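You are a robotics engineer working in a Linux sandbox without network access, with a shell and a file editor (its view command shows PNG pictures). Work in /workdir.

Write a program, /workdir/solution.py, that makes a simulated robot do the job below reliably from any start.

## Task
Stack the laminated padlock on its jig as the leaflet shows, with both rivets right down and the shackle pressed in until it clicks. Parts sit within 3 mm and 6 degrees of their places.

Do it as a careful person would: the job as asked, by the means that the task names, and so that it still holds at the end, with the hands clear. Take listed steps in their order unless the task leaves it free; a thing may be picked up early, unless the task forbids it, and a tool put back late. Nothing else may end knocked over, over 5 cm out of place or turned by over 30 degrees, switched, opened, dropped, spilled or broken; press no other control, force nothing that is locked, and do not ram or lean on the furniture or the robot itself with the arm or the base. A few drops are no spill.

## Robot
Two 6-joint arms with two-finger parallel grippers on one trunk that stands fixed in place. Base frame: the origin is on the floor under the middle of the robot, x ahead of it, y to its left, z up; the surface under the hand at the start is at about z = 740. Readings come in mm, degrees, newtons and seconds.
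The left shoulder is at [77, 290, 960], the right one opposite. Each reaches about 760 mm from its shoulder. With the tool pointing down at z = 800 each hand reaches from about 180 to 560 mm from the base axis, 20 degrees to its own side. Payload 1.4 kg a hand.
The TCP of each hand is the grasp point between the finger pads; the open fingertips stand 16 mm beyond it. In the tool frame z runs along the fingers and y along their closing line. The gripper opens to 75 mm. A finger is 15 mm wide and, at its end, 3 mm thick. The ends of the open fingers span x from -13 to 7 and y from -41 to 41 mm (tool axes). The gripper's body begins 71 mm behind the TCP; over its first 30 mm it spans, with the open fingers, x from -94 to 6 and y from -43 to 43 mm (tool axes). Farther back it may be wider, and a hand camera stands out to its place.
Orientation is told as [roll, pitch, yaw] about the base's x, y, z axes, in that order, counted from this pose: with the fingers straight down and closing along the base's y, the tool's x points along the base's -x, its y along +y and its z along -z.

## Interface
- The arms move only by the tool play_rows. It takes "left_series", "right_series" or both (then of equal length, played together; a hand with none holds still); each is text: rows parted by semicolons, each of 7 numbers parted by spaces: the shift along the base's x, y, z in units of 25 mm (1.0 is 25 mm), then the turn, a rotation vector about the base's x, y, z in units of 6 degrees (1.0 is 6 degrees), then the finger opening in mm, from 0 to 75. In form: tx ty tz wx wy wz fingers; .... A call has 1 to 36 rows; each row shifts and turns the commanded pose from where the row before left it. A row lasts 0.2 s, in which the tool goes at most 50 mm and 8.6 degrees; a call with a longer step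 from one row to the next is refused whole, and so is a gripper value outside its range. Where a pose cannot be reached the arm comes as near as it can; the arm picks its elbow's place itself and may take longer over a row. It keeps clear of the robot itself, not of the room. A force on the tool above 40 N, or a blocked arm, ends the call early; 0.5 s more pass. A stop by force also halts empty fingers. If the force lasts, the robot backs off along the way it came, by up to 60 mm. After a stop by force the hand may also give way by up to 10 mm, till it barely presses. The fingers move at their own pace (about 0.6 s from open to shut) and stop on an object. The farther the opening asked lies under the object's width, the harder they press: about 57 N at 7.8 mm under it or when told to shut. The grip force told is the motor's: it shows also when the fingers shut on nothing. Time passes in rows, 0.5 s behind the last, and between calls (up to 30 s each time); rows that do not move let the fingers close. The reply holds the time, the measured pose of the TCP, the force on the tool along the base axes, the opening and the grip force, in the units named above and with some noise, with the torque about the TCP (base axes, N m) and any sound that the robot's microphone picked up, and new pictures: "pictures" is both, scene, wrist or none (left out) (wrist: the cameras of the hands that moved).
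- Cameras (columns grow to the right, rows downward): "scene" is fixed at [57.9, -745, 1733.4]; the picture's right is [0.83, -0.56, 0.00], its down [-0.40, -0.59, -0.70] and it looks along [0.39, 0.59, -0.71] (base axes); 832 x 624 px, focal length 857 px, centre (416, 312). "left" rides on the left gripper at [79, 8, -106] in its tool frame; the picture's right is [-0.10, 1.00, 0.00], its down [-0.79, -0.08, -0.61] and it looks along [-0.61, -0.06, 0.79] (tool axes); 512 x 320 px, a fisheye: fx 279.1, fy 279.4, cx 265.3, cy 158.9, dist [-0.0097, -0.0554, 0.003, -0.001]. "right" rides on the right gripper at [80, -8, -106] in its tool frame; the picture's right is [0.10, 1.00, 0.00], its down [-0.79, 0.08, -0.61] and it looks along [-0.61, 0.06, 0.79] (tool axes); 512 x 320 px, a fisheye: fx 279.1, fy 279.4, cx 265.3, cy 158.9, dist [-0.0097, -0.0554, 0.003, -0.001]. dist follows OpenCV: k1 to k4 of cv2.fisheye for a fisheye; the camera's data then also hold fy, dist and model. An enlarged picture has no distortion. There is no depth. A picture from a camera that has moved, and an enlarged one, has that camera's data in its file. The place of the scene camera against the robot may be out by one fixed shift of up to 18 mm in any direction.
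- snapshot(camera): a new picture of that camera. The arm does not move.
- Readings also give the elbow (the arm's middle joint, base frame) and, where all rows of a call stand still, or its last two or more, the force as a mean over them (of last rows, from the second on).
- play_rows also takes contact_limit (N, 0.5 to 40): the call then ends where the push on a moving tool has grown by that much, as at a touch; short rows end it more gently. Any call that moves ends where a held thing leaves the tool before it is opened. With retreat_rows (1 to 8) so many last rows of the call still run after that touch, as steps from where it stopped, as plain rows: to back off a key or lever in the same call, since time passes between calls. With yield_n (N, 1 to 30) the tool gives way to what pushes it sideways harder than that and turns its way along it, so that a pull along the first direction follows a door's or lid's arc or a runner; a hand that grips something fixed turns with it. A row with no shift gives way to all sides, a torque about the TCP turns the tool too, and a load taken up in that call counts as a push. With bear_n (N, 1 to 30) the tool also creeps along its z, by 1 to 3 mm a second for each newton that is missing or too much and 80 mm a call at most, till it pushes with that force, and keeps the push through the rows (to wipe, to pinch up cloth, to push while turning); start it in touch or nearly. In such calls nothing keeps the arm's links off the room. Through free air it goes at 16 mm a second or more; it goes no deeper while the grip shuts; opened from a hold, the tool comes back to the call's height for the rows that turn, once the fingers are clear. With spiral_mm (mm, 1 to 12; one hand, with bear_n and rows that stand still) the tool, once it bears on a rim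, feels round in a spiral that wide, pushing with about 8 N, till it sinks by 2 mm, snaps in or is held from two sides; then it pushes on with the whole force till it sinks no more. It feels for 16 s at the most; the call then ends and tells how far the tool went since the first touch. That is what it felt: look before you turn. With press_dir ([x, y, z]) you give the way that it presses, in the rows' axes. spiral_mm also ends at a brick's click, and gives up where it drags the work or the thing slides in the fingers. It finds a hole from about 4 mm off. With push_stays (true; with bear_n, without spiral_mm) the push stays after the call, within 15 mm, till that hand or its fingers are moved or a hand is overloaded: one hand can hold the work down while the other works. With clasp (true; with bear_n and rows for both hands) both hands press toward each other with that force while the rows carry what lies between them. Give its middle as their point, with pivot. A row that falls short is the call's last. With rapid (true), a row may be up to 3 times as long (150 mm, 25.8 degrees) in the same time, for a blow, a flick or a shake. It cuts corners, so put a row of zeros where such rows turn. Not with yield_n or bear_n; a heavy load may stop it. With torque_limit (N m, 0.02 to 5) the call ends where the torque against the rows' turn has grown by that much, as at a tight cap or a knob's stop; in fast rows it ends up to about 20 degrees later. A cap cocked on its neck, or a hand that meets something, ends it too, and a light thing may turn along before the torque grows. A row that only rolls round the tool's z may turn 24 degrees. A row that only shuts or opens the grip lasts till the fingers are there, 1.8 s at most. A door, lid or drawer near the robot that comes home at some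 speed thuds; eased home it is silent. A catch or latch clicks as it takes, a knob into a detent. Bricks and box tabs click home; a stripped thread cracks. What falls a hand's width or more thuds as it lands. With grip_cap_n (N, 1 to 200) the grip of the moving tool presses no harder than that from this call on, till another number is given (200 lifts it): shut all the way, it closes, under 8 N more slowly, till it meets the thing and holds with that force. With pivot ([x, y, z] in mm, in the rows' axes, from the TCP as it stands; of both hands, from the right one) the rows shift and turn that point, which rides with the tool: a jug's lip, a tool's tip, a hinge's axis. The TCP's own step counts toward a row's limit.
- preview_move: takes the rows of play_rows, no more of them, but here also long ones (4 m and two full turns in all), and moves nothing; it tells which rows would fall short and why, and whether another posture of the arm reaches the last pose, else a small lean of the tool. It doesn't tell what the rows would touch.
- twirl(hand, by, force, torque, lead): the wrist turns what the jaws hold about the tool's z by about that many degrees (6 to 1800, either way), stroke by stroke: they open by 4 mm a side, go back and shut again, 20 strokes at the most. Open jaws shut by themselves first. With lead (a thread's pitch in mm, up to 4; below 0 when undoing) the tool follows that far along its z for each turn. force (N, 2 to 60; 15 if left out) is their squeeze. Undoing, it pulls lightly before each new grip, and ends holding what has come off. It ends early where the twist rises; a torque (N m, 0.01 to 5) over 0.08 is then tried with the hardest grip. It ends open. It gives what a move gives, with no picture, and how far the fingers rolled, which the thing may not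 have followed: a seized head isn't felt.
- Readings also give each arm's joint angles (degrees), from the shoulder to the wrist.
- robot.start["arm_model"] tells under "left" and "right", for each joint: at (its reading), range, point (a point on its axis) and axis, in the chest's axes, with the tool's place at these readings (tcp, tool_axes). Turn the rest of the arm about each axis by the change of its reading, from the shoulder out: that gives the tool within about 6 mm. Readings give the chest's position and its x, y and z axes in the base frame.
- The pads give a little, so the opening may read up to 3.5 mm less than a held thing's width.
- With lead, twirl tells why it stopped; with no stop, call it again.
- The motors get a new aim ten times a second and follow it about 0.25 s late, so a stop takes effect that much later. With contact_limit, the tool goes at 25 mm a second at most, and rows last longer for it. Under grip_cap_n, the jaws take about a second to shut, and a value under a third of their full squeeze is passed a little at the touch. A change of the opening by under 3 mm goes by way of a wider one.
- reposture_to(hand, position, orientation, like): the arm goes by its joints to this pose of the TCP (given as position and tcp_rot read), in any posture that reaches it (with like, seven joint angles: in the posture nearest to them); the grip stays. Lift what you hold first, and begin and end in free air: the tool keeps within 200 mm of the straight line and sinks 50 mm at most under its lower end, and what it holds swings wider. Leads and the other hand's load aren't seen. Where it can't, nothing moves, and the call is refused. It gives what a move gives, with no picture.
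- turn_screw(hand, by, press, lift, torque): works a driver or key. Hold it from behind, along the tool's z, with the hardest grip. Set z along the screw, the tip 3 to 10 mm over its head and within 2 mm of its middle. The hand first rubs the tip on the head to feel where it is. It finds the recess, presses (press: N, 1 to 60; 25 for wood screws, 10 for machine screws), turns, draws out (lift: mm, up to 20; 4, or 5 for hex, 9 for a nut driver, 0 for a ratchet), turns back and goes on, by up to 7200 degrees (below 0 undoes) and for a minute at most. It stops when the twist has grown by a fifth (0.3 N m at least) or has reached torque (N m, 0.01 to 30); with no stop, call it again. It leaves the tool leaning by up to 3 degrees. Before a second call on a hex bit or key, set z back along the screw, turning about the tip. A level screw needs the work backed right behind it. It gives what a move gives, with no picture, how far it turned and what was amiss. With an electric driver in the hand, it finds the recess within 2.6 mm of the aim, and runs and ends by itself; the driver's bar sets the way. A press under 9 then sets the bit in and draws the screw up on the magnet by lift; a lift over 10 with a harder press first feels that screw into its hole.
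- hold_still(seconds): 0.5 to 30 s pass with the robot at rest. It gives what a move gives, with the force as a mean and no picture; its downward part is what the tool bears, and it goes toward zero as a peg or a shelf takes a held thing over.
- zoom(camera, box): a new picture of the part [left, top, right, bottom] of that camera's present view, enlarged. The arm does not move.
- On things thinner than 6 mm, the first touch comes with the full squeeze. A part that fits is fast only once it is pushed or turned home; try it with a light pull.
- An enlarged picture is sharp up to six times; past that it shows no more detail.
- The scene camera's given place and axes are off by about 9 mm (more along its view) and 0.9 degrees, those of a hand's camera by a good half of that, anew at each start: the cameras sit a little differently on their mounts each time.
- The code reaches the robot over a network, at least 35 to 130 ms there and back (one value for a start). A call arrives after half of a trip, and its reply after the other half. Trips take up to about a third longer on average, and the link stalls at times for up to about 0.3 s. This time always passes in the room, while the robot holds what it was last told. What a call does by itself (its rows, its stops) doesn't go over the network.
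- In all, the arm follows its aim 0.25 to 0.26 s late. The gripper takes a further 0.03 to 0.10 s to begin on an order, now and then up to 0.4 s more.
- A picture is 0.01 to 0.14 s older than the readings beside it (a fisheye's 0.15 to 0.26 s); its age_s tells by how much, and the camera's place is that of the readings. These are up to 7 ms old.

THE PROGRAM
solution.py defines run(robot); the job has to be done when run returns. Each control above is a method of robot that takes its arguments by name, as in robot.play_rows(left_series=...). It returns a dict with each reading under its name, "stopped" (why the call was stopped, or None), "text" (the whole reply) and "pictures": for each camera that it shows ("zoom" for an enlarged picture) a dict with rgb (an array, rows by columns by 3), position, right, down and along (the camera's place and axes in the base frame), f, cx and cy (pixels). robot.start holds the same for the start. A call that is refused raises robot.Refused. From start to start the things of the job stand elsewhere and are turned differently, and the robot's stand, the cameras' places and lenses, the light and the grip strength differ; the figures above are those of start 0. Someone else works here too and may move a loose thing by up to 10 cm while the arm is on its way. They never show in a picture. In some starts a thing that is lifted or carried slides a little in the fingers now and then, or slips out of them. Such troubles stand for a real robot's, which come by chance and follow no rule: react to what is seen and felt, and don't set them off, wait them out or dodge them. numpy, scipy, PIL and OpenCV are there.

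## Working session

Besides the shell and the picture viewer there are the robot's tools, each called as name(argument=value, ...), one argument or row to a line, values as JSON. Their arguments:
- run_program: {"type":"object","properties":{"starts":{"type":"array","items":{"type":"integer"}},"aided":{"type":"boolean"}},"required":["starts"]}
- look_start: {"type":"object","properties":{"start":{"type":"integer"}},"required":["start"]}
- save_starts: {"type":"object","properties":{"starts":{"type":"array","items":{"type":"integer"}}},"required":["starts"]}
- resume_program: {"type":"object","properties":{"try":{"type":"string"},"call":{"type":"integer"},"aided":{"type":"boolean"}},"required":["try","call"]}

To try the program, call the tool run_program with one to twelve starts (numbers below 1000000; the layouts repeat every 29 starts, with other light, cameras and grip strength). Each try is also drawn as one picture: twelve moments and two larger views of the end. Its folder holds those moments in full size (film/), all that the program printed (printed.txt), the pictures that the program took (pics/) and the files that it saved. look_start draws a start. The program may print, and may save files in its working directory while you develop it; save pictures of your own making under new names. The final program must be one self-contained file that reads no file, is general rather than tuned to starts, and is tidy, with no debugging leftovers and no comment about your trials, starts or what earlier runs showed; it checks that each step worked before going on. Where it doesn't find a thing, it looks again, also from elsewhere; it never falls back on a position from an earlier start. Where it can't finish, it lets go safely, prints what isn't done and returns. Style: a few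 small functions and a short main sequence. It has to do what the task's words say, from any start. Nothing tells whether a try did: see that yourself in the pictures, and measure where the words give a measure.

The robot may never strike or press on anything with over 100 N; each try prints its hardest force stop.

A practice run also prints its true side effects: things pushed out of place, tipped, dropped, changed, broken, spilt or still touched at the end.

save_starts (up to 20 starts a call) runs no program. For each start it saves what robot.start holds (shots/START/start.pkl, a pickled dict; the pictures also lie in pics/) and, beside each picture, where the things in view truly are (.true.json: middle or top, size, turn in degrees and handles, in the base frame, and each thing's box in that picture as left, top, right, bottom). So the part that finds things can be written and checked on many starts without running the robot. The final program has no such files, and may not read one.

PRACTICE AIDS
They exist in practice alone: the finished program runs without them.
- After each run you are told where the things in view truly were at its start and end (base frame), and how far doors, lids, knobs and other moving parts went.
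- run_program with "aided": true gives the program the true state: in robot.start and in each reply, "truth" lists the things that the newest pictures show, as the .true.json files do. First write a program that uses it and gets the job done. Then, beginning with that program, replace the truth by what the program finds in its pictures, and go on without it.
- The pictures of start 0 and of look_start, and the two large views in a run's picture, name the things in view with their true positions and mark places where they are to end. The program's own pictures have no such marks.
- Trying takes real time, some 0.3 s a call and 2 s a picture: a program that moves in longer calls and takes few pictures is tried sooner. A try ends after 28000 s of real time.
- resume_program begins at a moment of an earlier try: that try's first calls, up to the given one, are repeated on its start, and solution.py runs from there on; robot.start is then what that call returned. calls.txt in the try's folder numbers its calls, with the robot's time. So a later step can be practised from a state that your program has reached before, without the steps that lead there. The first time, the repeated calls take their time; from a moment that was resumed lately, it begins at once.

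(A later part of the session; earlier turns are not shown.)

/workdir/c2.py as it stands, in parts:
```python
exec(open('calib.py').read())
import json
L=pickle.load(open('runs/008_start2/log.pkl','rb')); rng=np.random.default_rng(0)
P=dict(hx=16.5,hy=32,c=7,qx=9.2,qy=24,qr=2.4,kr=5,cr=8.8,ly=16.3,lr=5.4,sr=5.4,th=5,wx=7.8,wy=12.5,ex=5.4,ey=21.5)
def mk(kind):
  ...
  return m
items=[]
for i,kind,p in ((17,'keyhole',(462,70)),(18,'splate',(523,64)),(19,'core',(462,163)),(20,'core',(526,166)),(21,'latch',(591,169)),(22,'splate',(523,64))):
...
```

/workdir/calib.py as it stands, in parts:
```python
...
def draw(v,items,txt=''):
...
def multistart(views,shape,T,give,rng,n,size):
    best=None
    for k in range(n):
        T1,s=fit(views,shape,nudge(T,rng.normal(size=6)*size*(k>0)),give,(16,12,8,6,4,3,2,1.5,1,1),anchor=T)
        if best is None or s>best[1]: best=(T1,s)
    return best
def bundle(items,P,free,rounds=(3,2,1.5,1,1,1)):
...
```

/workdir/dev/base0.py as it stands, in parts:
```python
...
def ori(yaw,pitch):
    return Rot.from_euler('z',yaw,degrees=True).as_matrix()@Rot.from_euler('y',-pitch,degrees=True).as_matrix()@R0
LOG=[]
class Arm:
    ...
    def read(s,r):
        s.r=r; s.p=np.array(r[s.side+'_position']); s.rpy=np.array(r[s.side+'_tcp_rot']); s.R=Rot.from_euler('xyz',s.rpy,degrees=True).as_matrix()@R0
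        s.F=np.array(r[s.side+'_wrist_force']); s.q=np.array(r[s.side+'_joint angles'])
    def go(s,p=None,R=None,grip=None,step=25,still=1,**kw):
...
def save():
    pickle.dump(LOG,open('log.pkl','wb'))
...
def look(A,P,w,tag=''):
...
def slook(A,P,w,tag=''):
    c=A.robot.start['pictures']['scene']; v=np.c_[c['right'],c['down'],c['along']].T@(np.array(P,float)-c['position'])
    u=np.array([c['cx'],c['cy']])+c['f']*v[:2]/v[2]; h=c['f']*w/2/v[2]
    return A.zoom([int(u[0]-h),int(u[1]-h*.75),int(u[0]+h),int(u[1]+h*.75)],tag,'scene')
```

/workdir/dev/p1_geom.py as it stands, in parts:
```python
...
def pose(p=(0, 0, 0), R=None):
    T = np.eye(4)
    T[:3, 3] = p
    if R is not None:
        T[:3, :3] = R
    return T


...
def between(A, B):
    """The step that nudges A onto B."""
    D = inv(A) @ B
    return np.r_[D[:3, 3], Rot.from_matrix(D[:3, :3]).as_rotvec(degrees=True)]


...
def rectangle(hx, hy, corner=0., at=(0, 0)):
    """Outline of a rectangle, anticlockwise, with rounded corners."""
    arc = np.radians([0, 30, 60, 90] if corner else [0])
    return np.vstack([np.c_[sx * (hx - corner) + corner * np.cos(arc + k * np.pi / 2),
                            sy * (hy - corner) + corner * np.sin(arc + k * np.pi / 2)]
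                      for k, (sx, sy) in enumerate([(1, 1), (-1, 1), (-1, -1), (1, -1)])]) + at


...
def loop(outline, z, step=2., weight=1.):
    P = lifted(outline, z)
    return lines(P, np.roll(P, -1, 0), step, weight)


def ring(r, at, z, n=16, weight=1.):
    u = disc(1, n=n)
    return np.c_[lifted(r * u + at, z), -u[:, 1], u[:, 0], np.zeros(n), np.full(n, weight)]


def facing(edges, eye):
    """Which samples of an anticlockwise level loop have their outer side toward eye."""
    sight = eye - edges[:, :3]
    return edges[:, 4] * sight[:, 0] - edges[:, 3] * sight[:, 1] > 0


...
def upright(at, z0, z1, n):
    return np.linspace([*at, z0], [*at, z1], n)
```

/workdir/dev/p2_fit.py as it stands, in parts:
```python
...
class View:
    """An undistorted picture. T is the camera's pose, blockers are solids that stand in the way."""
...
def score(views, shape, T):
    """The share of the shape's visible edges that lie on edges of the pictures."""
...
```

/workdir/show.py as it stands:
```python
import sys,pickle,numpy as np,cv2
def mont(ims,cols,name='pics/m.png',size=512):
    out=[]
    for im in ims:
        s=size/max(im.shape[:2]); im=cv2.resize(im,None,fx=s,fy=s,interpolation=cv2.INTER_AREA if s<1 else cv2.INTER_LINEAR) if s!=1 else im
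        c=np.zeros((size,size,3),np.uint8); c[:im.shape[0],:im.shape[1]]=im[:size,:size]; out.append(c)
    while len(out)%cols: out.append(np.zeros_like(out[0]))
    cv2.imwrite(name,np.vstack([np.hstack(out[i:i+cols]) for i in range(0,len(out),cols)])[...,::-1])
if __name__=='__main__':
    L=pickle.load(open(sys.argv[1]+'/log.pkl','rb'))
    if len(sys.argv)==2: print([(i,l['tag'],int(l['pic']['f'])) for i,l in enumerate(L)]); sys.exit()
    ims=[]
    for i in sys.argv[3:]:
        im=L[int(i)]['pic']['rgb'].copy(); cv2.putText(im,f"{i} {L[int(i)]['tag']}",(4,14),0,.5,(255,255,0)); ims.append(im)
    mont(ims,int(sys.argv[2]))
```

View /workdir/pics/m.png

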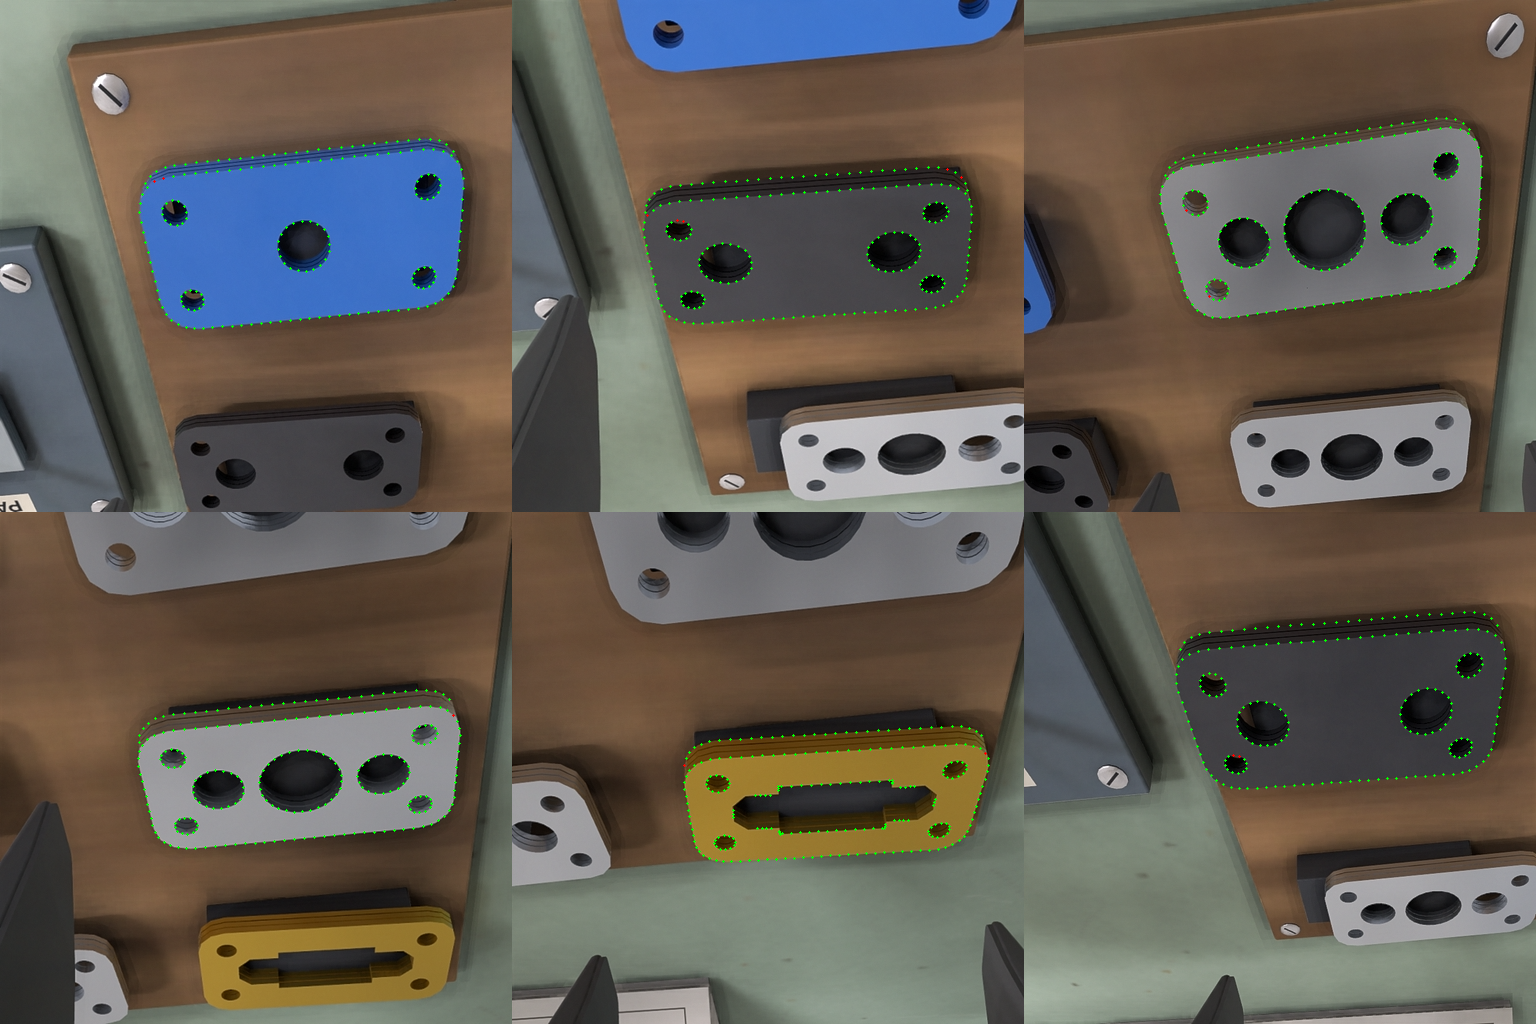

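```bash
cd /workdir; cat > c3.py <<'E'
exec(open('calib.py').read())
import json
L=pickle.load(open('runs/008_start2/log.pkl','rb')); rng=np.random.default_rng(0)
def slab(hx,hy,z0,z1,eye,step=3,at=(0,0)):
    e=loop(rectangle(hx,hy,at=at),z1,step); b=loop(rectangle(hx,hy,at=at),z0,step); return [e,b[facing(b,eye)]]
def scene(f):
    pic=json.load(open(f+'.json')); pic['rgb']=cv2.imread(f+'.png')[...,::-1]; return View(pic)
def can(r,at,z0,z1,eye,n=20):
    b=ring(r,at,z0,n); return [ring(r,at,z1,n),b[facing(b,eye)],rod(upright(at,z0+1,z1-1,8),r,eye)]
P=dict(hx=80,hy=75,th=8,sx=73.5,sy=68.5,tx=-50,ty=-27,tx2=-2,tr=5.5,tz=14,rx=-50,ry=21,rw=5,rl=7,rz=10,kx=36,ky=44,kw=10,kl=27,kz=20,hr=4,hz=30,hr2=2.8,hz2=34,rr=2,cx=-8,cy=59,cr=8,cz=14,sr=2.5,sz=20,bx=-34,by=23,bw=7,bl=11.5,bz=5,bh=3,byaw=8)
for k in('ty','ry','ky','cy','by'): P[k]-=12
for k in('tx','tx2','rx','kx','cx','bx'): P[k]-=2
def tray(P,small=True):
    def shape(eye):
        e=slab(P['hx'],P['hy'],-P['th'],0,eye,3.3)+[ring(3.5,c,.9,10) for c in rectangle(P['sx'],P['sy'])]
        if small:
          for x in ('tx','tx2'):
            c=(P[x],P['ty']); e+=can(P['tr'],c,0,P['tz'],eye)+[ring(P['hr2'],c,P['hz2'],12),rod(upright(c,17,27,8),P['rr'],eye)]
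            b=ring(P['hr'],c,P['hz'],16); e+=[b[facing(b,eye)]]
          e+=slab(P['rw'],P['rl'],0,P['rz'],eye,1.3,(P['rx'],P['ry']))+slab(P['kw'],P['kl'],0,P['kz'],eye,2.3,(P['kx'],P['ky']))
        return np.vstack(e)
    return shape
items=[]
for i in (0,1,2):
    v=View(L[i]['pic']); T,s=multistart([v],tray(P,0),pose([526,-225,748]),[20]*3+[5]*3,rng,20,[6,6,2,1,1,1]); print(i,s,between(pose(),T)); items.append([v,lambda P:tray(P,0),T,1])
v=scene('runs/004_start1/pics/013_zoom'); T,s=multistart([v],tray(P,0),pose([506,-225,755]),[20]*3+[1]*3,rng,20,[4,4,2,0,0,1]); print(s,between(pose(),T)); items.append([v,lambda P:tray(P,0),T,1])
bundle(items,P,['hx','hy','th','sx'],(5,4,3,2,1,1))
pickle.dump([(it[2]) for it in items],open('c3.pkl','wb'))
for v,m,T,_ in items: print(score([v],m(P),T),between(pose(),T))
mont([draw(v,[(tray(P),T)]) for v,m,T,_ in items[1:]],3)
PL=dict(hx=97,hy=89,th=8,sx=90.5,sy=82.5)
items=[]
for i in (15,16):
    v=View(L[i]['pic']); T,s=multistart([v],tray(PL,0),pose([528,125,748]),[20]*3+[5]*3,rng,20,[6,6,2,1,1,1]); print(i,s,between(pose(),T)); items.append([v,lambda P:tray(P,0),T,1])
bundle(items,PL,['hx','hy','th','sx'],(5,4,3,2,1,1))
for v,m,T,_ in items: print(score([v],m(PL),T),between(pose(),T))
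v=items[1][0]; T=items[1][2]; v.T=inv(T)@v.T
exec(open('c2.py').read().split('P=dict')[1].split('items=[]')[0].replace('(hx=16.5','P=dict(hx=16.5',1))
P.update(qx=9.5,qy=25,cr=8.45,ly=17,lr=5.27,sr=5.27,kr=5.3)
for kind,p in (('keyhole',(-64,-48)),('core',(0,48)),('core',(-64,45)),('splate',(-3,-54))):
    T1,s=multistart([v],mk(kind)(P),pose([*p,15]),[20]*3+[.01,.01,5],rng,8,[2,2,1,0,0,1]); print(kind,s,between(pose(),T1))
E
python3 c3.py
```

```text
0 0.7369196086835449 [ 526.3  -210.43  737.52   -0.91    0.92    1.41]
1 0.7625687434936677 [ 529.22 -212.21  738.48   -1.22    0.74    1.12]
2 0.6642312323147795 [ 528.51 -210.4   739.04   -1.09    0.89    1.21]
0.6159521309567592 [ 518.42 -198.38  730.38   -0.51    0.1     0.53]
{'hx': 80.52, 'hy': 75.42, 'th': 6.68, 'sx': 73.51}
0.7897714404206578 [ 527.15 -210.52  736.08   -0.92    0.92    1.36]
0.8232565987118927 [ 529.92 -212.25  737.29   -1.21    0.75    1.08]
0.7397248043022961 [ 528.97 -210.43  738.15   -1.05    0.88    1.22]
0.8211542013907589 [ 518.9  -197.68  728.87   -0.32    0.22    0.62]
15 0.7540050742633078 [523.82 125.55 739.94  -0.92   2.53  -0.13]
16 0.7534685034594377 [528.46 126.69 740.89  -0.4    1.92  -0.23]
{'hx': 97.38, 'hy': 89.37, 'th': 6.3, 'sx': 90.48}
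0.8062233221209061 [524.11 125.65 738.98  -1.     2.4   -0.1 ]
0.7990967351958824 [528.69 126.9  740.08  -0.66   1.97  -0.24]
keyhole 0.7869378348243464 [-63.54 -47.58  15.61  -0.    -0.    -0.03]
core 0.8863022332857502 [ 1.   48.08 14.19  0.   -0.    0.04]
core 0.8889478329356981 [-62.94  45.56  14.61   0.    -0.     2.27]
splate 0.8441362225993229 [ -2.38 -53.63  14.51  -0.     0.    -1.48]
```

View /workdir/pics/m.png

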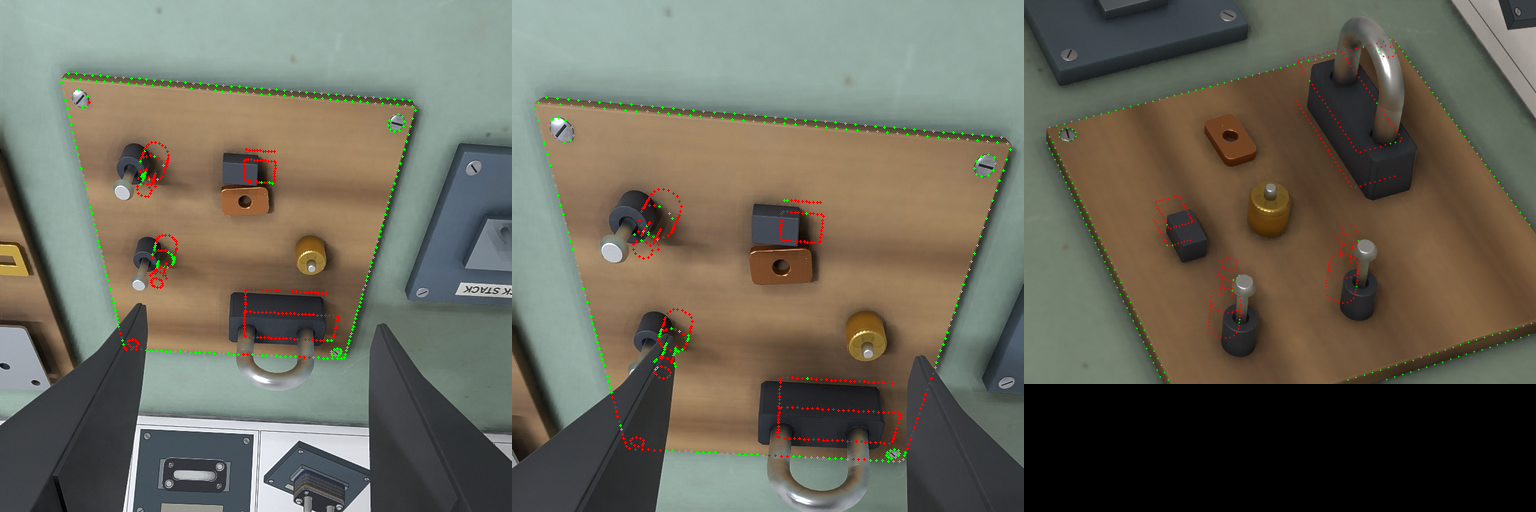

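```bash
cd /workdir; cat > c4.py <<'E'
exec(open('c3.py').read().split('items=[]')[0])
P=dict(hx=77,hy=72,th=6.4,sx=70.3,sy=65.5,tx=-48,ty=-45,tx2=0,tr=5.5,tz=14,rx=-48,ry=3,rw=4,rl=7,rz=10,kx=38,ky=26,kw=10,kl=27,kz=20,hr=4,hz=30,hr2=2.8,hz2=34,rr=2)
items=[]
for i in (0,1,2):
    v=View(L[i]['pic']); T,s=multistart([v],tray(P,0),pose([524,-210,746]),[20]*3+[5]*3,rng,10,[4,4,2,1,1,1]); print(i,s,between(pose(),T)); items.append([v,tray,T,1])
for i in (5,):
    items.append([View(L[i]['pic']),tray,items[2][2],0])
v=scene('runs/004_start1/pics/013_zoom'); T,s=multistart([v],tray(P,0),pose([508,-225,757]),[20]*3+[1]*3,rng,20,[4,4,2,0,0,1]); print(s,between(pose(),T)); items.append([v,tray,T,1])
bundle(items,P,['tx','ty','tx2','rx','ry','kx','ky'],(8,6,5,4,3))
P['tx2']=P['tx']+48
bundle(items,P,[k for k in P if k not in('tx','tx2')],(4,3,2,2,1,1))
for i in (7,8,9):
    v=View(L[i]['pic']); T,s=multistart([v],tray(P),pose([524,-210,746]),[20]*3+[2]*3,rng,30,[4,4,2,1,1,1]); print(i,s,between(pose(),T)); items.append([v,tray,T,1])
bundle(items,P,[k for k in P if k not in('sy',)],(3,2,2,1,1))
for v,m,T,_ in items: print(score([v],m(P),T),between(pose(),T))
pickle.dump((P,[it[2] for it in items]),open('c4.pkl','wb'))
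mont([draw(v,[(tray(P),T)]) for v,m,T,_ in items[2:]],3)
E
python3 c4.py
```

```text
0 0.7744272181526256 [ 519.12 -209.9   748.38   -0.87    1.04    1.39]
1 0.8025614014788098 [ 523.35 -211.97  747.24   -1.16    0.86    1.09]
2 0.7197338487598206 [ 523.68 -210.23  745.92   -1.1     0.96    1.2 ]
0.8087130893044285 [ 507.14 -217.37  754.49   -0.22    0.27    0.66]
{'tx': -48.59, 'ty': -45.93, 'tx2': -2.24, 'rx': -48.72, 'ry': 0.56, 'kx': 35.61, 'ky': 23.56}
{'hx': 77.09, 'hy': 72.02, 'th': 6.29, 'sx': 70.51, 'sy': 65.29, 'ty': -45.9, 'tr': 5.99, 'tz': 14.38, 'rx': -47.8, 'ry': 0.12, 'rw': 4.85, 'rl': 7.71, 'rz': 8.91, 'kx': 35.22, 'ky': 23.34, 'kw': 9.73, 'kl': 27.02, 'kz': 20.72, 'hr': 3.97, 'hz': 30.07, 'hr2': 2.96, 'hz2': 33.25, 'rr': 1.87}
7 0.49345234236668495 [ 525.45 -209.22  742.77   -1.71    0.46    0.31]
8 0.6052131670755267 [ 525.22 -208.85  744.48   -1.55    1.67    1.02]
9 0.638340334585303 [ 525.29 -210.14  746.77   -1.31    1.01    0.73]
{'hx': 77.07, 'hy': 72.08, 'th': 6.29, 'sx': 70.21, 'tx': -48.19, 'ty': -46.13, 'tx2': -1.96, 'tr': 6.01, 'tz': 13.76, 'rx': -47.91, 'ry': 0.23, 'rw': 4.79, 'rl': 7.7, 'rz': 9.4, 'kx': 35.19, 'ky': 23.42, 'kw': 9.74, 'kl': 26.98, 'kz': 20.82, 'hr': 3.96, 'hz': 29.47, 'hr2': 2.98, 'hz2': 32.68, 'rr': 1.86}
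0.7715063311670768 [ 519.3  -209.98  748.13   -0.83    0.99    1.37]
0.8043336723444388 [ 523.51 -212.    746.98   -1.12    0.8     1.09]
0.7095027291914218 [ 523.79 -210.3   745.77   -0.95    0.93    1.24]
0.7431769466667272 [ 523.68 -210.23  745.92   -1.1     0.96    1.2 ]
0.6983671121025294 [ 507.26 -217.1   754.2    -0.29    0.28    0.63]
0.5820613060167984 [ 523.93 -208.44  743.72   -1.46    0.69    0.57]
0.578904057358954 [ 525.18 -208.88  744.3    -1.48    1.5     0.96]
0.6373785790321042 [ 525.23 -210.22  746.81   -1.29    0.98    0.71]
```

View /workdir/pics/m.png

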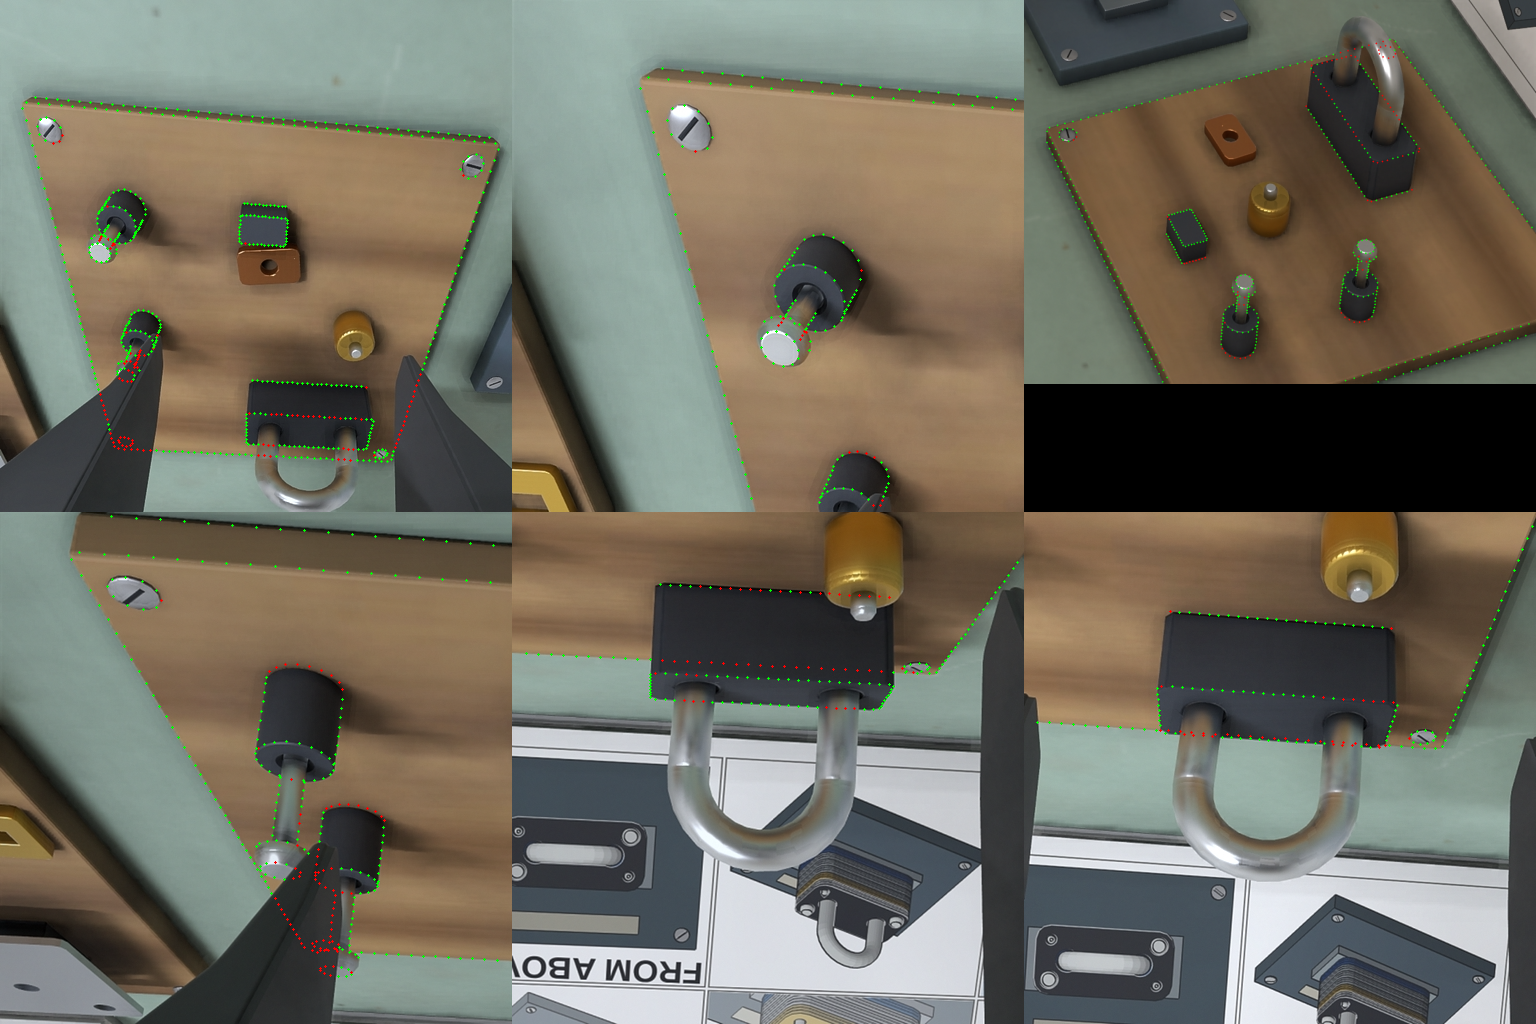

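```bash
cd /workdir; cat > dev/e5.py <<'E'
def run(robot):
    L=Arm(robot,'left'); R=Arm(robot,'right')
    L.go([300,200,900],ori(0,0)); R.go([300,-200,900],ori(0,0))
    for A in (L,R):
        for g in (75,40,0):
            A.go(grip=g,still=4); look(A,A.p+A.R[:,2]*-15,130,f'self{g}'); LOG[-1]['g']=A.r[A.side+'_opening']
    if robot.start['left_position'][0]==266.9:
        R.go([400,-60,860],ori(0,0),grip=75); L.go([400,130,870],ori(-90,50),grip=0)
        look(L,R.p+[20,0,30],170,'side'); look(L,R.p+[0,37,-5],60,'side')
        L.go([330,100,880],ori(-60,50),grip=0); look(L,R.p+[20,0,30],170,'side')
        L.go([300,200,900],ori(0,0));
        slook(L,R.p+[0,0,30],220,'scene')
    save()
E
cat dev/base0.py dev/e5.py > solution.py
```

```text
(no output)
```

run_program(
  starts=[2,3,4,5,6,7],
)

```text
start 2: the program ran to its end; ended at 27 s after 22 calls; force stops 0; side effects: none; picture: runs/009_start2/film.png
truly, at the start (base frame, mm): keyhole plate middle [462.0, 70.0, 760.0], turned -90.0 degrees; core plate middle [462.0, 163.0, 760.0], turned -88.0 degrees; core plate middle [591.0, 84.0, 760.0], turned -89.0 degrees; core plate middle [526.0, 166.0, 760.0], turned -90.0 degrees; latch plate middle [591.0, 169.0, 760.0], turned -93.0 degrees; shackle plate middle [523.0, 64.0, 760.0], turned -91.0 degrees; lock cylinder middle [518.0, -169.0, 758.0], turned -87.0 degrees; locking bar middle [492.0, -205.0, 750.0], turned -82.0 degrees; rivet middle [476.0, -255.0, 765.0], turned -90.0 degrees; rivet middle [524.0, -255.0, 765.0], turned -90.0 degrees; shackle middle [562.0, -184.0, 780.0], turned -90.0 degrees; lock case middle [458.0, -384.0, 761.0], turned -86.0 degrees; dead bolt middle [536.0, -374.0, 757.0], turned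 -90.0 degrees
truly, at the end (base frame, mm): keyhole plate middle [462.0, 70.0, 760.0], turned -90.0 degrees; core plate middle [462.0, 163.0, 760.0], turned -88.0 degrees; core plate middle [591.0, 84.0, 760.0], turned -89.0 degrees; core plate middle [526.0, 166.0, 760.0], turned -90.0 degrees; latch plate middle [591.0, 169.0, 760.0], turned -93.0 degrees; shackle plate middle [523.0, 64.0, 760.0], turned -91.0 degrees; lock cylinder middle [518.0, -169.0, 758.0], turned -87.0 degrees; locking bar middle [492.0, -205.0, 750.0], turned -82.0 degrees; rivet middle [476.0, -255.0, 765.0], turned -90.0 degrees; rivet middle [524.0, -255.0, 765.0], turned -90.0 degrees; shackle middle [562.0, -184.0, 780.0], turned -90.0 degrees; lock case middle [458.0, -384.0, 761.0], turned -86.0 degrees; dead bolt middle [536.0, -374.0, 757.0], turned -90.0 degrees; padlock leaflet middle [787.0, -88.0, 873.0], turned -92.0 degrees; cover plate middle [608.0, -384.0, 759.0], turned -90.0 degrees; bolt keep middle [536.0, -458.0, 758.0], turned -90.0 degrees
left t 2.2 cmd [300. 200. 900.] err [-0.4 -0.2 -0.5] [ 0.6  0.5 -0. ] F [ 1.7 -0.7  0.6] q [ 19.7   9.7   0.  112.7  58.2  90.4  19.7] op 74.9 
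right t 4.0 cmd [ 300. -200.  900.] err [0.4 2.5 4. ] [ 0.3 -0.5 -0.1] F [0.7 0.5 0.6] q [ 19.7   8.6   0.  112.8  58.   89.9  19.8] op 74.8 
left t 5.5 cmd [300. 200. 900.] err [-0.5 -0.2 -0.5] [ 0.6  0.5 -0. ] F [ 1.1 -1.1 -0.9] q [ 19.7   9.7   0.  112.8  58.2  90.4  19.7] op 74.9 
left t 7.6 cmd [300. 200. 900.] err [-0.8 -0.7 -0.5] [ 0.4  0.5 -0. ] F [ 2.3 -0.3  0.4] q [ 19.7   9.7   0.  112.8  58.2  90.2  19.7] op 39.7 
left t 9.5 cmd [300. 200. 900.] err [-0.8 -0.7 -0.5] [ 0.4  0.5 -0.1] F [ 1.8 -1.2 -0.4] q [ 19.7   9.7   0.  112.8  58.2  90.2  19.6] op 0.1 
right t 11.3 cmd [ 300. -200.  900.] err [0.1 2.3 3.7] [ 0.3 -0.4 -0.1] F [-0.5  0.   0.4] q [ 19.7   8.6   0.  112.9  58.   89.9  19.8] op 74.8 
right t 13.1 cmd [ 300. -200.  900.] err [-0.3  1.8  3.3] [ 0.3 -0.3 -0.2] F [-0.5  1.4  0.4] q [ 19.6   8.7   0.  112.9  58.1  89.8  19.8] op 39.9 
right t 15.0 cmd [ 300. -200.  900.] err [-0.3  1.6  3.2] [ 0.1 -0.3 -0.2] F [-0.5 -0.7  0.2] q [ 19.7   8.7   0.  112.9  58.1  90.   19.8] op 0.1 
right t 17.5 cmd [400. -60. 860.] err [-0.1 -1.   2.3] [ 0.3 -0.1  0. ] F [-2.9 -1.9  0.1] q [31.8 44.   0.  70.5 65.3 89.8 31.8] op 74.6 
left t 21.7 cmd [400. 130. 870.] err [-1.   0.2 -1.1] [ 0.2  -0.06  0.18] F [-1.9 -0.2  0.4] q [ 11.9  19.9   0.  113.9  32.3  41.7 -71.7] op 0.1 
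left t 23.6 cmd [330. 100. 880.] err [ 1.8  1.8 -0.6] [-0.37  0.23 -0.16] F [ 2.2 -0.1 -0.9] q [ 26.6  -5.4   0.  145.9  -5.3  64.6 -22.8] op 0.1 
left t 27.1 cmd [300. 200. 900.] err [-1.6 -1.5 -0.9] [-0.2  0.  -0.3] F [-1.4  0.3  0.3] q [ 19.7   8.9   0.  113.6  57.3  89.8  19.4] op 0.1

start 3: the program ran to its end; ended at 14 s after 14 calls; force stops 0; side effects: none; picture: runs/009_start3/film.png
truly, at the start (base frame, mm): keyhole plate middle [462.0, 70.0, 760.0], turned -90.0 degrees; core plate middle [462.0, 166.0, 760.0], turned -90.0 degrees; core plate middle [590.0, 70.0, 760.0], turned -90.0 degrees; core plate middle [523.0, 172.0, 760.0], turned -91.0 degrees; latch plate middle [590.0, 172.0, 760.0], turned -89.0 degrees; shackle plate middle [526.0, 70.0, 760.0], turned -90.0 degrees; lock cylinder middle [495.0, -168.0, 758.0], turned -80.0 degrees; locking bar middle [497.0, -213.0, 750.0], turned -100.0 degrees; rivet middle [476.0, -255.0, 765.0], turned -90.0 degrees; rivet middle [524.0, -255.0, 765.0], turned -90.0 degrees; shackle middle [562.0, -184.0, 780.0], turned -90.0 degrees; lock case middle [458.0, -384.0, 761.0], turned -86.0 degrees; dead bolt middle [536.0, -374.0, 757.0], turned -90.0 degrees; bolt keep middle [536.0, -458.0, 758.0], turned -90.0 degrees; cover plate middle [608.0, -384.0, 759.0], turned -90.0 degrees
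truly, at the end (base frame, mm): keyhole plate middle [462.0, 70.0, 760.0], turned -90.0 degrees; core plate middle [462.0, 166.0, 760.0], turned -90.0 degrees; core plate middle [590.0, 70.0, 760.0], turned -90.0 degrees; core plate middle [523.0, 172.0, 760.0], turned -91.0 degrees; latch plate middle [590.0, 172.0, 760.0], turned -89.0 degrees; shackle plate middle [526.0, 70.0, 760.0], turned -90.0 degrees; lock cylinder middle [495.0, -168.0, 758.0], turned -80.0 degrees; locking bar middle [497.0, -213.0, 750.0], turned -100.0 degrees; rivet middle [476.0, -255.0, 765.0], turned -90.0 degrees; rivet middle [524.0, -255.0, 765.0], turned -90.0 degrees; shackle middle [562.0, -184.0, 780.0], turned -90.0 degrees; lock case middle [458.0, -384.0, 761.0], turned -86.0 degrees; dead bolt middle [536.0, -374.0, 757.0], turned -90.0 degrees; bolt keep middle [536.0, -458.0, 758.0], turned -90.0 degrees; cover plate middle [608.0, -384.0, 759.0], turned -90.0 degrees
left t 1.8 cmd [300. 200. 900.] err [-0.9  0.2 -2.7] [ 0.1  0.5 -0. ] F [ 2.2 -1.4  0.2] q [ 19.3   9.6   0.  113.4  57.5  89.9  19.4] op 74.9 
right t 3.3 cmd [ 300. -200.  900.] err [0.5 2.7 3.3] [ 0.3 -0.5 -0.2] F [-0.2  0.8  0.7] q [ 19.8   8.7   0.  112.8  57.9  89.9  20. ] op 75.0 
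left t 4.8 cmd [300. 200. 900.] err [-1.   0.3 -2.7] [ 0.1  0.5 -0. ] F [ 1.5 -0.9  0.5] q [ 19.3   9.6   0.  113.4  57.5  89.9  19.4] op 74.9 
left t 6.6 cmd [300. 200. 900.] err [-1.   0.4 -2.8] [ 0.1  0.5 -0. ] F [ 1.3 -1.1  0. ] q [ 19.3   9.6   0.  113.4  57.5  89.9  19.4] op 39.9 
left t 8.4 cmd [300. 200. 900.] err [-1.   0.4 -2.8] [ 0.1  0.5 -0. ] F [ 0.8 -0.6  0.9] q [ 19.3   9.6   0.  113.4  57.5  89.9  19.4] op 0.3 
right t 10.0 cmd [ 300. -200.  900.] err [0.3 2.4 3. ] [ 0.2 -0.4 -0.2] F [0.3 0.2 1.3] q [ 19.7   8.7   0.  112.9  57.9  89.9  20. ] op 75.0 
right t 11.8 cmd [ 300. -200.  900.] err [0.1 2.  1.7] [ 0.2 -0.1  0.1] F [-0.7  0.   0.6] q [ 19.7   9.    0.  112.9  57.9  89.9  19.6] op 39.9 
right t 13.7 cmd [ 300. -200.  900.] err [0.7 2.1 1.7] [ 0.2 -0.3  0.1] F [-0.1  0.6  0.8] q [ 19.7   9.    0.  112.9  57.8  89.9  19.6] op 0.1

start 4: the program ran to its end; ended at 14 s after 14 calls; force stops 0; side effects: none; picture: runs/009_start4/film.png
truly, at the start (base frame, mm): keyhole plate middle [462.0, 70.0, 760.0], turned -90.0 degrees; core plate middle [462.0, 166.0, 760.0], turned -90.0 degrees; core plate middle [590.0, 70.0, 760.0], turned -90.0 degrees; core plate middle [526.0, 166.0, 760.0], turned -90.0 degrees; latch plate middle [590.0, 166.0, 760.0], turned -90.0 degrees; shackle plate middle [528.0, 64.0, 760.0], turned -86.0 degrees; lock cylinder middle [509.0, -170.0, 758.0], turned -71.0 degrees; locking bar middle [505.0, -223.0, 750.0], turned -86.0 degrees; rivet middle [476.0, -255.0, 765.0], turned -90.0 degrees; rivet middle [524.0, -255.0, 765.0], turned -90.0 degrees; shackle middle [562.0, -184.0, 780.0], turned -90.0 degrees; lock case middle [458.0, -384.0, 761.0], turned -86.0 degrees; dead bolt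 middle [536.0, -374.0, 757.0], turned -90.0 degrees
truly, at the end (base frame, mm): keyhole plate middle [462.0, 70.0, 760.0], turned -90.0 degrees; core plate middle [462.0, 166.0, 760.0], turned -90.0 degrees; core plate middle [590.0, 70.0, 760.0], turned -90.0 degrees; core plate middle [526.0, 166.0, 760.0], turned -90.0 degrees; latch plate middle [590.0, 166.0, 760.0], turned -90.0 degrees; shackle plate middle [528.0, 64.0, 760.0], turned -86.0 degrees; lock cylinder middle [509.0, -170.0, 758.0], turned -71.0 degrees; locking bar middle [505.0, -223.0, 750.0], turned -86.0 degrees; rivet middle [476.0, -255.0, 765.0], turned -90.0 degrees; rivet middle [524.0, -255.0, 765.0], turned -90.0 degrees; shackle middle [562.0, -184.0, 780.0], turned -90.0 degrees; lock case middle [458.0, -384.0, 761.0], turned -86.0 degrees; dead bolt middle [536.0, -374.0, 757.0], turned -90.0 degrees; bolt keep middle [536.0, -458.0, 758.0], turned -90.0 degrees; cover plate middle [608.0, -384.0, 759.0], turned -90.0 degrees
left t 1.8 cmd [300. 200. 900.] err [ 2.4 -3.8  1.2] [0.  0.3 0. ] F [ 1.7 -1.2 -0.3] q [ 19.9  10.1   0.  111.8  58.4  89.9  19.9] op 75.2 
right t 3.5 cmd [ 300. -200.  900.] err [1.2 1.2 0.4] [-0.6  0.1  0. ] F [1.2 0.7 0.3] q [ 19.8   9.7   0.  112.4  58.2  90.5  19.8] op 75.1 
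left t 5.1 cmd [300. 200. 900.] err [ 2.3 -3.7  1.1] [0.  0.3 0. ] F [ 3.  -1.2  0.4] q [ 19.9  10.1   0.  111.8  58.4  89.9  19.9] op 75.2 
left t 6.9 cmd [300. 200. 900.] err [ 2.4 -2.9  1.3] [-0.   0.4  0.1] F [ 1.  -1.1  0.1] q [ 19.7  10.1   0.  111.8  58.4  89.9  19.8] op 40.0 
left t 8.7 cmd [300. 200. 900.] err [ 2.5 -2.7  1.3] [-0.   0.4  0.1] F [ 0.9 -1.   0.6] q [ 19.7  10.1   0.  111.8  58.4  89.9  19.8] op 0.0 
right t 10.3 cmd [ 300. -200.  900.] err [1.  1.  0.3] [-0.6  0.2  0. ] F [1.7 1.7 0.8] q [ 19.8   9.7   0.  112.5  58.2  90.5  19.8] op 75.1 
right t 12.3 cmd [ 300. -200.  900.] err [0.9 0.9 0.3] [-0.6  0.2  0. ] F [1.1 1.4 0.4] q [ 19.8   9.7   0.  112.5  58.2  90.5  19.8] op 39.9 
right t 14.3 cmd [ 300. -200.  900.] err [0.8 1.1 0.3] [-0.6  0.2  0. ] F [ 1.1  0.  -0.8] q [ 19.8   9.7   0.  112.5  58.2  90.5  19.8] op 0.1

start 5: the program ran to its end; ended at 15 s after 14 calls; force stops 0; side effects: none; picture: runs/009_start5/film.png
truly, at the start (base frame, mm): keyhole plate middle [462.0, 70.0, 760.0], turned -90.0 degrees; core plate middle [461.0, 156.0, 760.0], turned -87.0 degrees; core plate middle [590.0, 70.0, 760.0], turned -90.0 degrees; core plate middle [526.0, 166.0, 760.0], turned -90.0 degrees; latch plate middle [590.0, 166.0, 760.0], turned -90.0 degrees; shackle plate middle [528.0, 66.0, 760.0], turned -94.0 degrees; lock cylinder middle [488.0, -161.0, 758.0], turned -97.0 degrees; locking bar middle [513.0, -203.0, 750.0], turned -61.0 degrees; rivet middle [476.0, -255.0, 765.0], turned -90.0 degrees; rivet middle [524.0, -255.0, 765.0], turned -90.0 degrees; shackle middle [562.0, -184.0, 780.0], turned -90.0 degrees; lock case middle [458.0, -384.0, 761.0], turned -86.0 degrees; dead bolt middle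 [536.0, -374.0, 757.0], turned -90.0 degrees
truly, at the end (base frame, mm): keyhole plate middle [462.0, 70.0, 760.0], turned -90.0 degrees; core plate middle [461.0, 156.0, 760.0], turned -87.0 degrees; core plate middle [590.0, 70.0, 760.0], turned -90.0 degrees; core plate middle [526.0, 166.0, 760.0], turned -90.0 degrees; latch plate middle [590.0, 166.0, 760.0], turned -90.0 degrees; shackle plate middle [528.0, 66.0, 760.0], turned -94.0 degrees; lock cylinder middle [488.0, -161.0, 758.0], turned -97.0 degrees; locking bar middle [513.0, -203.0, 750.0], turned -61.0 degrees; rivet middle [476.0, -255.0, 765.0], turned -90.0 degrees; rivet middle [524.0, -255.0, 765.0], turned -90.0 degrees; shackle middle [562.0, -184.0, 780.0], turned -90.0 degrees; lock case middle [458.0, -384.0, 761.0], turned -86.0 degrees; dead bolt middle [536.0, -374.0, 757.0], turned -90.0 degrees; bolt keep middle [536.0, -458.0, 758.0], turned -90.0 degrees; cover plate middle [608.0, -384.0, 759.0], turned -90.0 degrees
left t 2.4 cmd [300. 200. 900.] err [ 0.4 -1.2  1. ] [0.4 0.1 0.1] F [ 0.4 -0.8  1.5] q [ 19.8   9.5   0.  112.6  58.2  90.4  19.9] op 75.0 
right t 4.1 cmd [ 300. -200.  900.] err [-0.1 -2.8  0.6] [-0.6  0.2 -0.1] F [ 2.3 -0.4 -0.4] q [ 19.1   9.3   0.  113.   58.2  90.5  19.2] op 75.0 
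left t 5.7 cmd [300. 200. 900.] err [ 0.2 -1.1  1. ] [0.4 0.1 0.1] F [ 1.1 -0.1  0.7] q [ 19.8   9.4   0.  112.7  58.2  90.4  19.9] op 75.0 
left t 7.5 cmd [300. 200. 900.] err [-0.5 -0.9 -0.2] [0.3 0.2 0.2] F [ 0.6 -1.5 -0.3] q [ 19.6   9.4   0.  113.   57.9  90.2  19.8] op 40.0 
left t 9.2 cmd [300. 200. 900.] err [-0.6 -0.9 -0.2] [0.3 0.2 0.2] F [ 1.5 -0.5  1. ] q [ 19.7   9.4   0.  113.   57.9  90.2  19.9] op 0.0 
right t 10.8 cmd [ 300. -200.  900.] err [-0.3 -2.9  0.6] [-0.6  0.3 -0.1] F [ 2.5  0.3 -0.1] q [ 19.1   9.2   0.  113.   58.2  90.5  19.2] op 75.0 
right t 12.7 cmd [ 300. -200.  900.] err [-0.3 -3.1  0.6] [-0.6  0.3 -0.1] F [1.1 0.8 0.3] q [ 19.1   9.2   0.  113.   58.2  90.5  19.2] op 39.8 
right t 14.6 cmd [ 300. -200.  900.] err [-0.3 -3.2  0.6] [-0.6  0.3 -0.1] F [1.6 1.3 0.7] q [ 19.    9.2   0.  113.   58.2  90.5  19.2] op 0.0

start 6: the program ran to its end; ended at 15 s after 14 calls; force stops 0; side effects: none; picture: runs/009_start6/film.png
truly, at the start (base frame, mm): keyhole plate middle [464.0, 85.0, 760.0], turned -94.0 degrees; core plate middle [462.0, 166.0, 760.0], turned -90.0 degrees; core plate middle [590.0, 70.0, 760.0], turned -90.0 degrees; core plate middle [526.0, 166.0, 760.0], turned -90.0 degrees; latch plate middle [590.0, 166.0, 760.0], turned -90.0 degrees; shackle plate middle [525.0, 86.0, 760.0], turned -92.0 degrees; lock cylinder middle [531.0, -191.0, 758.0], turned -119.0 degrees; locking bar middle [574.0, -247.0, 750.0], turned -95.0 degrees; rivet middle [524.0, -255.0, 765.0], turned -90.0 degrees; shackle middle [562.0, -184.0, 780.0], turned -90.0 degrees; lock case middle [458.0, -384.0, 761.0], turned -86.0 degrees; dead bolt middle [536.0, -374.0, 757.0], turned -90.0 degrees; cover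 plate middle [608.0, -384.0, 759.0], turned -90.0 degrees; bolt keep middle [536.0, -458.0, 758.0], turned -90.0 degrees
truly, at the end (base frame, mm): keyhole plate middle [464.0, 85.0, 760.0], turned -94.0 degrees; core plate middle [462.0, 166.0, 760.0], turned -90.0 degrees; core plate middle [590.0, 70.0, 760.0], turned -90.0 degrees; core plate middle [526.0, 166.0, 760.0], turned -90.0 degrees; latch plate middle [590.0, 166.0, 760.0], turned -90.0 degrees; shackle plate middle [525.0, 86.0, 760.0], turned -92.0 degrees; lock cylinder middle [531.0, -191.0, 758.0], turned -119.0 degrees; locking bar middle [574.0, -247.0, 750.0], turned -95.0 degrees; rivet middle [476.0, -255.0, 765.0], turned -90.0 degrees; rivet middle [524.0, -255.0, 765.0], turned -90.0 degrees; shackle middle [562.0, -184.0, 780.0], turned -90.0 degrees; lock case middle [458.0, -384.0, 761.0], turned -86.0 degrees; dead bolt middle [536.0, -374.0, 757.0], turned -90.0 degrees; bolt keep middle [536.0, -458.0, 758.0], turned -90.0 degrees; cover plate middle [608.0, -384.0, 759.0], turned -90.0 degrees
left t 2.2 cmd [300. 200. 900.] err [2.7 0.5 3.9] [ 0.3 -0.5  0. ] F [ 0.5 -0.3  1.1] q [ 19.4   9.1   0.  112.3  58.3  90.4  19.3] op 75.1 
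right t 3.8 cmd [ 300. -200.  900.] err [-0.4  1.1 -0.7] [ 0.1  0.6 -0. ] F [4.  1.4 1. ] q [ 19.4   9.7   0.  112.8  58.   89.7  19.4] op 75.1 
left t 5.4 cmd [300. 200. 900.] err [2.9 1.1 3.7] [ 0.3 -0.4  0. ] F [-0.8 -1.1  1. ] q [ 19.3   9.1   0.  112.3  58.3  90.4  19.2] op 75.1 
left t 7.3 cmd [300. 200. 900.] err [2.5 1.1 2.8] [ 0.3 -0.4  0. ] F [ 0.  -0.9  0.2] q [ 19.2   9.1   0.  112.5  58.1  90.4  19.2] op 39.9 
left t 9.2 cmd [300. 200. 900.] err [2.5 1.3 2.7] [ 0.3 -0.4  0. ] F [-0.9  0.4  0.5] q [ 19.2   9.1   0.  112.5  58.1  90.4  19.2] op 0.0 
right t 10.9 cmd [ 300. -200.  900.] err [-0.9  1.2 -0.8] [ 0.1  0.6 -0. ] F [0.8 0.3 0.2] q [ 19.5   9.7   0.  112.9  58.   89.7  19.5] op 75.1 
right t 12.8 cmd [ 300. -200.  900.] err [-0.9  1.5 -0.8] [0.1 0.6 0.1] F [1.2 0.5 0.4] q [ 19.6   9.7   0.  112.9  58.   89.7  19.5] op 40.0 
right t 14.8 cmd [ 300. -200.  900.] err [-0.9  1.3 -0.6] [0.1 0.5 0.1] F [0.5 0.4 0.1] q [ 19.6   9.5   0.  113.   57.9  89.7  19.5] op 0.0

start 7: the program ran to its end; ended at 15 s after 14 calls; force stops 0; side effects: none; picture: runs/009_start7/film.png
truly, at the start (base frame, mm): keyhole plate middle [462.0, 81.0, 760.0], turned -94.0 degrees; core plate middle [462.0, 166.0, 760.0], turned -90.0 degrees; core plate middle [587.0, 79.0, 760.0], turned -90.0 degrees; core plate middle [523.0, 165.0, 760.0], turned -90.0 degrees; latch plate middle [590.0, 166.0, 760.0], turned -90.0 degrees; shackle plate middle [526.0, 70.0, 760.0], turned -90.0 degrees; lock cylinder middle [517.0, -212.0, 758.0], turned -68.0 degrees; locking bar middle [564.0, -245.0, 750.0], turned -125.0 degrees; rivet middle [476.0, -255.0, 765.0], turned -90.0 degrees; rivet middle [524.0, -255.0, 765.0], turned -90.0 degrees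; shackle middle [562.0, -184.0, 780.0], turned -90.0 degrees; lock case middle [458.0, -384.0, 761.0], turned -86.0 degrees; dead bolt middle [536.0, -374.0, 757.0], turned -90.0 degrees
truly, at the end (base frame, mm): keyhole plate middle [462.0, 81.0, 760.0], turned -94.0 degrees; core plate middle [462.0, 166.0, 760.0], turned -90.0 degrees; core plate middle [587.0, 79.0, 760.0], turned -90.0 degrees; core plate middle [523.0, 165.0, 760.0], turned -90.0 degrees; latch plate middle [590.0, 166.0, 760.0], turned -90.0 degrees; shackle plate middle [526.0, 70.0, 760.0], turned -90.0 degrees; lock cylinder middle [517.0, -212.0, 758.0], turned -68.0 degrees; locking bar middle [564.0, -245.0, 750.0], turned -125.0 degrees; rivet middle [476.0, -255.0, 765.0], turned -90.0 degrees; rivet middle [524.0, -255.0, 765.0], turned -90.0 degrees; shackle middle [562.0, -184.0, 780.0], turned -90.0 degrees; lock case middle [458.0, -384.0, 761.0], turned -86.0 degrees; dead bolt middle [536.0, -374.0, 757.0], turned -90.0 degrees; bolt keep middle [536.0, -458.0, 758.0], turned -90.0 degrees; cover plate middle [608.0, -384.0, 759.0], turned -90.0 degrees
left t 2.2 cmd [300. 200. 900.] err [ 0.7  1.2 -2.3] [ 0.6  0.2 -0. ] F [1.6 0.  0.9] q [ 19.5   9.7   0.  113.1  57.6  90.5  19.5] op 75.0 
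right t 4.0 cmd [ 300. -200.  900.] err [0.6 1.9 3.7] [ 0.3 -0.5 -0.2] F [0.3 0.8 1.2] q [ 19.6   8.6   0.  112.9  58.   89.9  19.8] op 75.3 
left t 5.6 cmd [300. 200. 900.] err [ 0.6  1.2 -2.3] [ 0.6  0.3 -0. ] F [ 1.7 -1.9  0. ] q [ 19.5   9.7   0.  113.1  57.6  90.5  19.5] op 75.0 
left t 7.6 cmd [300. 200. 900.] err [ 0.4  1.3 -2.3] [ 0.7  0.3 -0. ] F [ 2.1 -1.3  0.2] q [ 19.5   9.7   0.  113.1  57.7  90.5  19.5] op 39.8 
left t 9.5 cmd [300. 200. 900.] err [ 0.4  1.4 -2.3] [0.7 0.3 0.1] F [ 0.8 -0.7 -0.8] q [ 19.4   9.7   0.  113.1  57.7  90.5  19.5] op 0.0 
right t 11.3 cmd [ 300. -200.  900.] err [0.4 1.7 3.4] [ 0.2 -0.4 -0.2] F [0.8 0.4 1.4] q [ 19.6   8.6   0.  112.9  58.   89.9  19.8] op 75.3 
right t 13.2 cmd [ 300. -200.  900.] err [0.  1.2 2.4] [ 0.1 -0.2 -0.3] F [-1.1 -0.6  0.3] q [ 19.5   8.8   0.  112.9  58.   89.9  19.8] op 39.8 
right t 15.2 cmd [ 300. -200.  900.] err [-0.1  0.7  1.4] [ 0.2 -0.2  0.1] F [ 0.9 -0.1  0.4] q [ 19.5   8.8   0.  113.2  57.7  89.9  19.4] op 0.1
```

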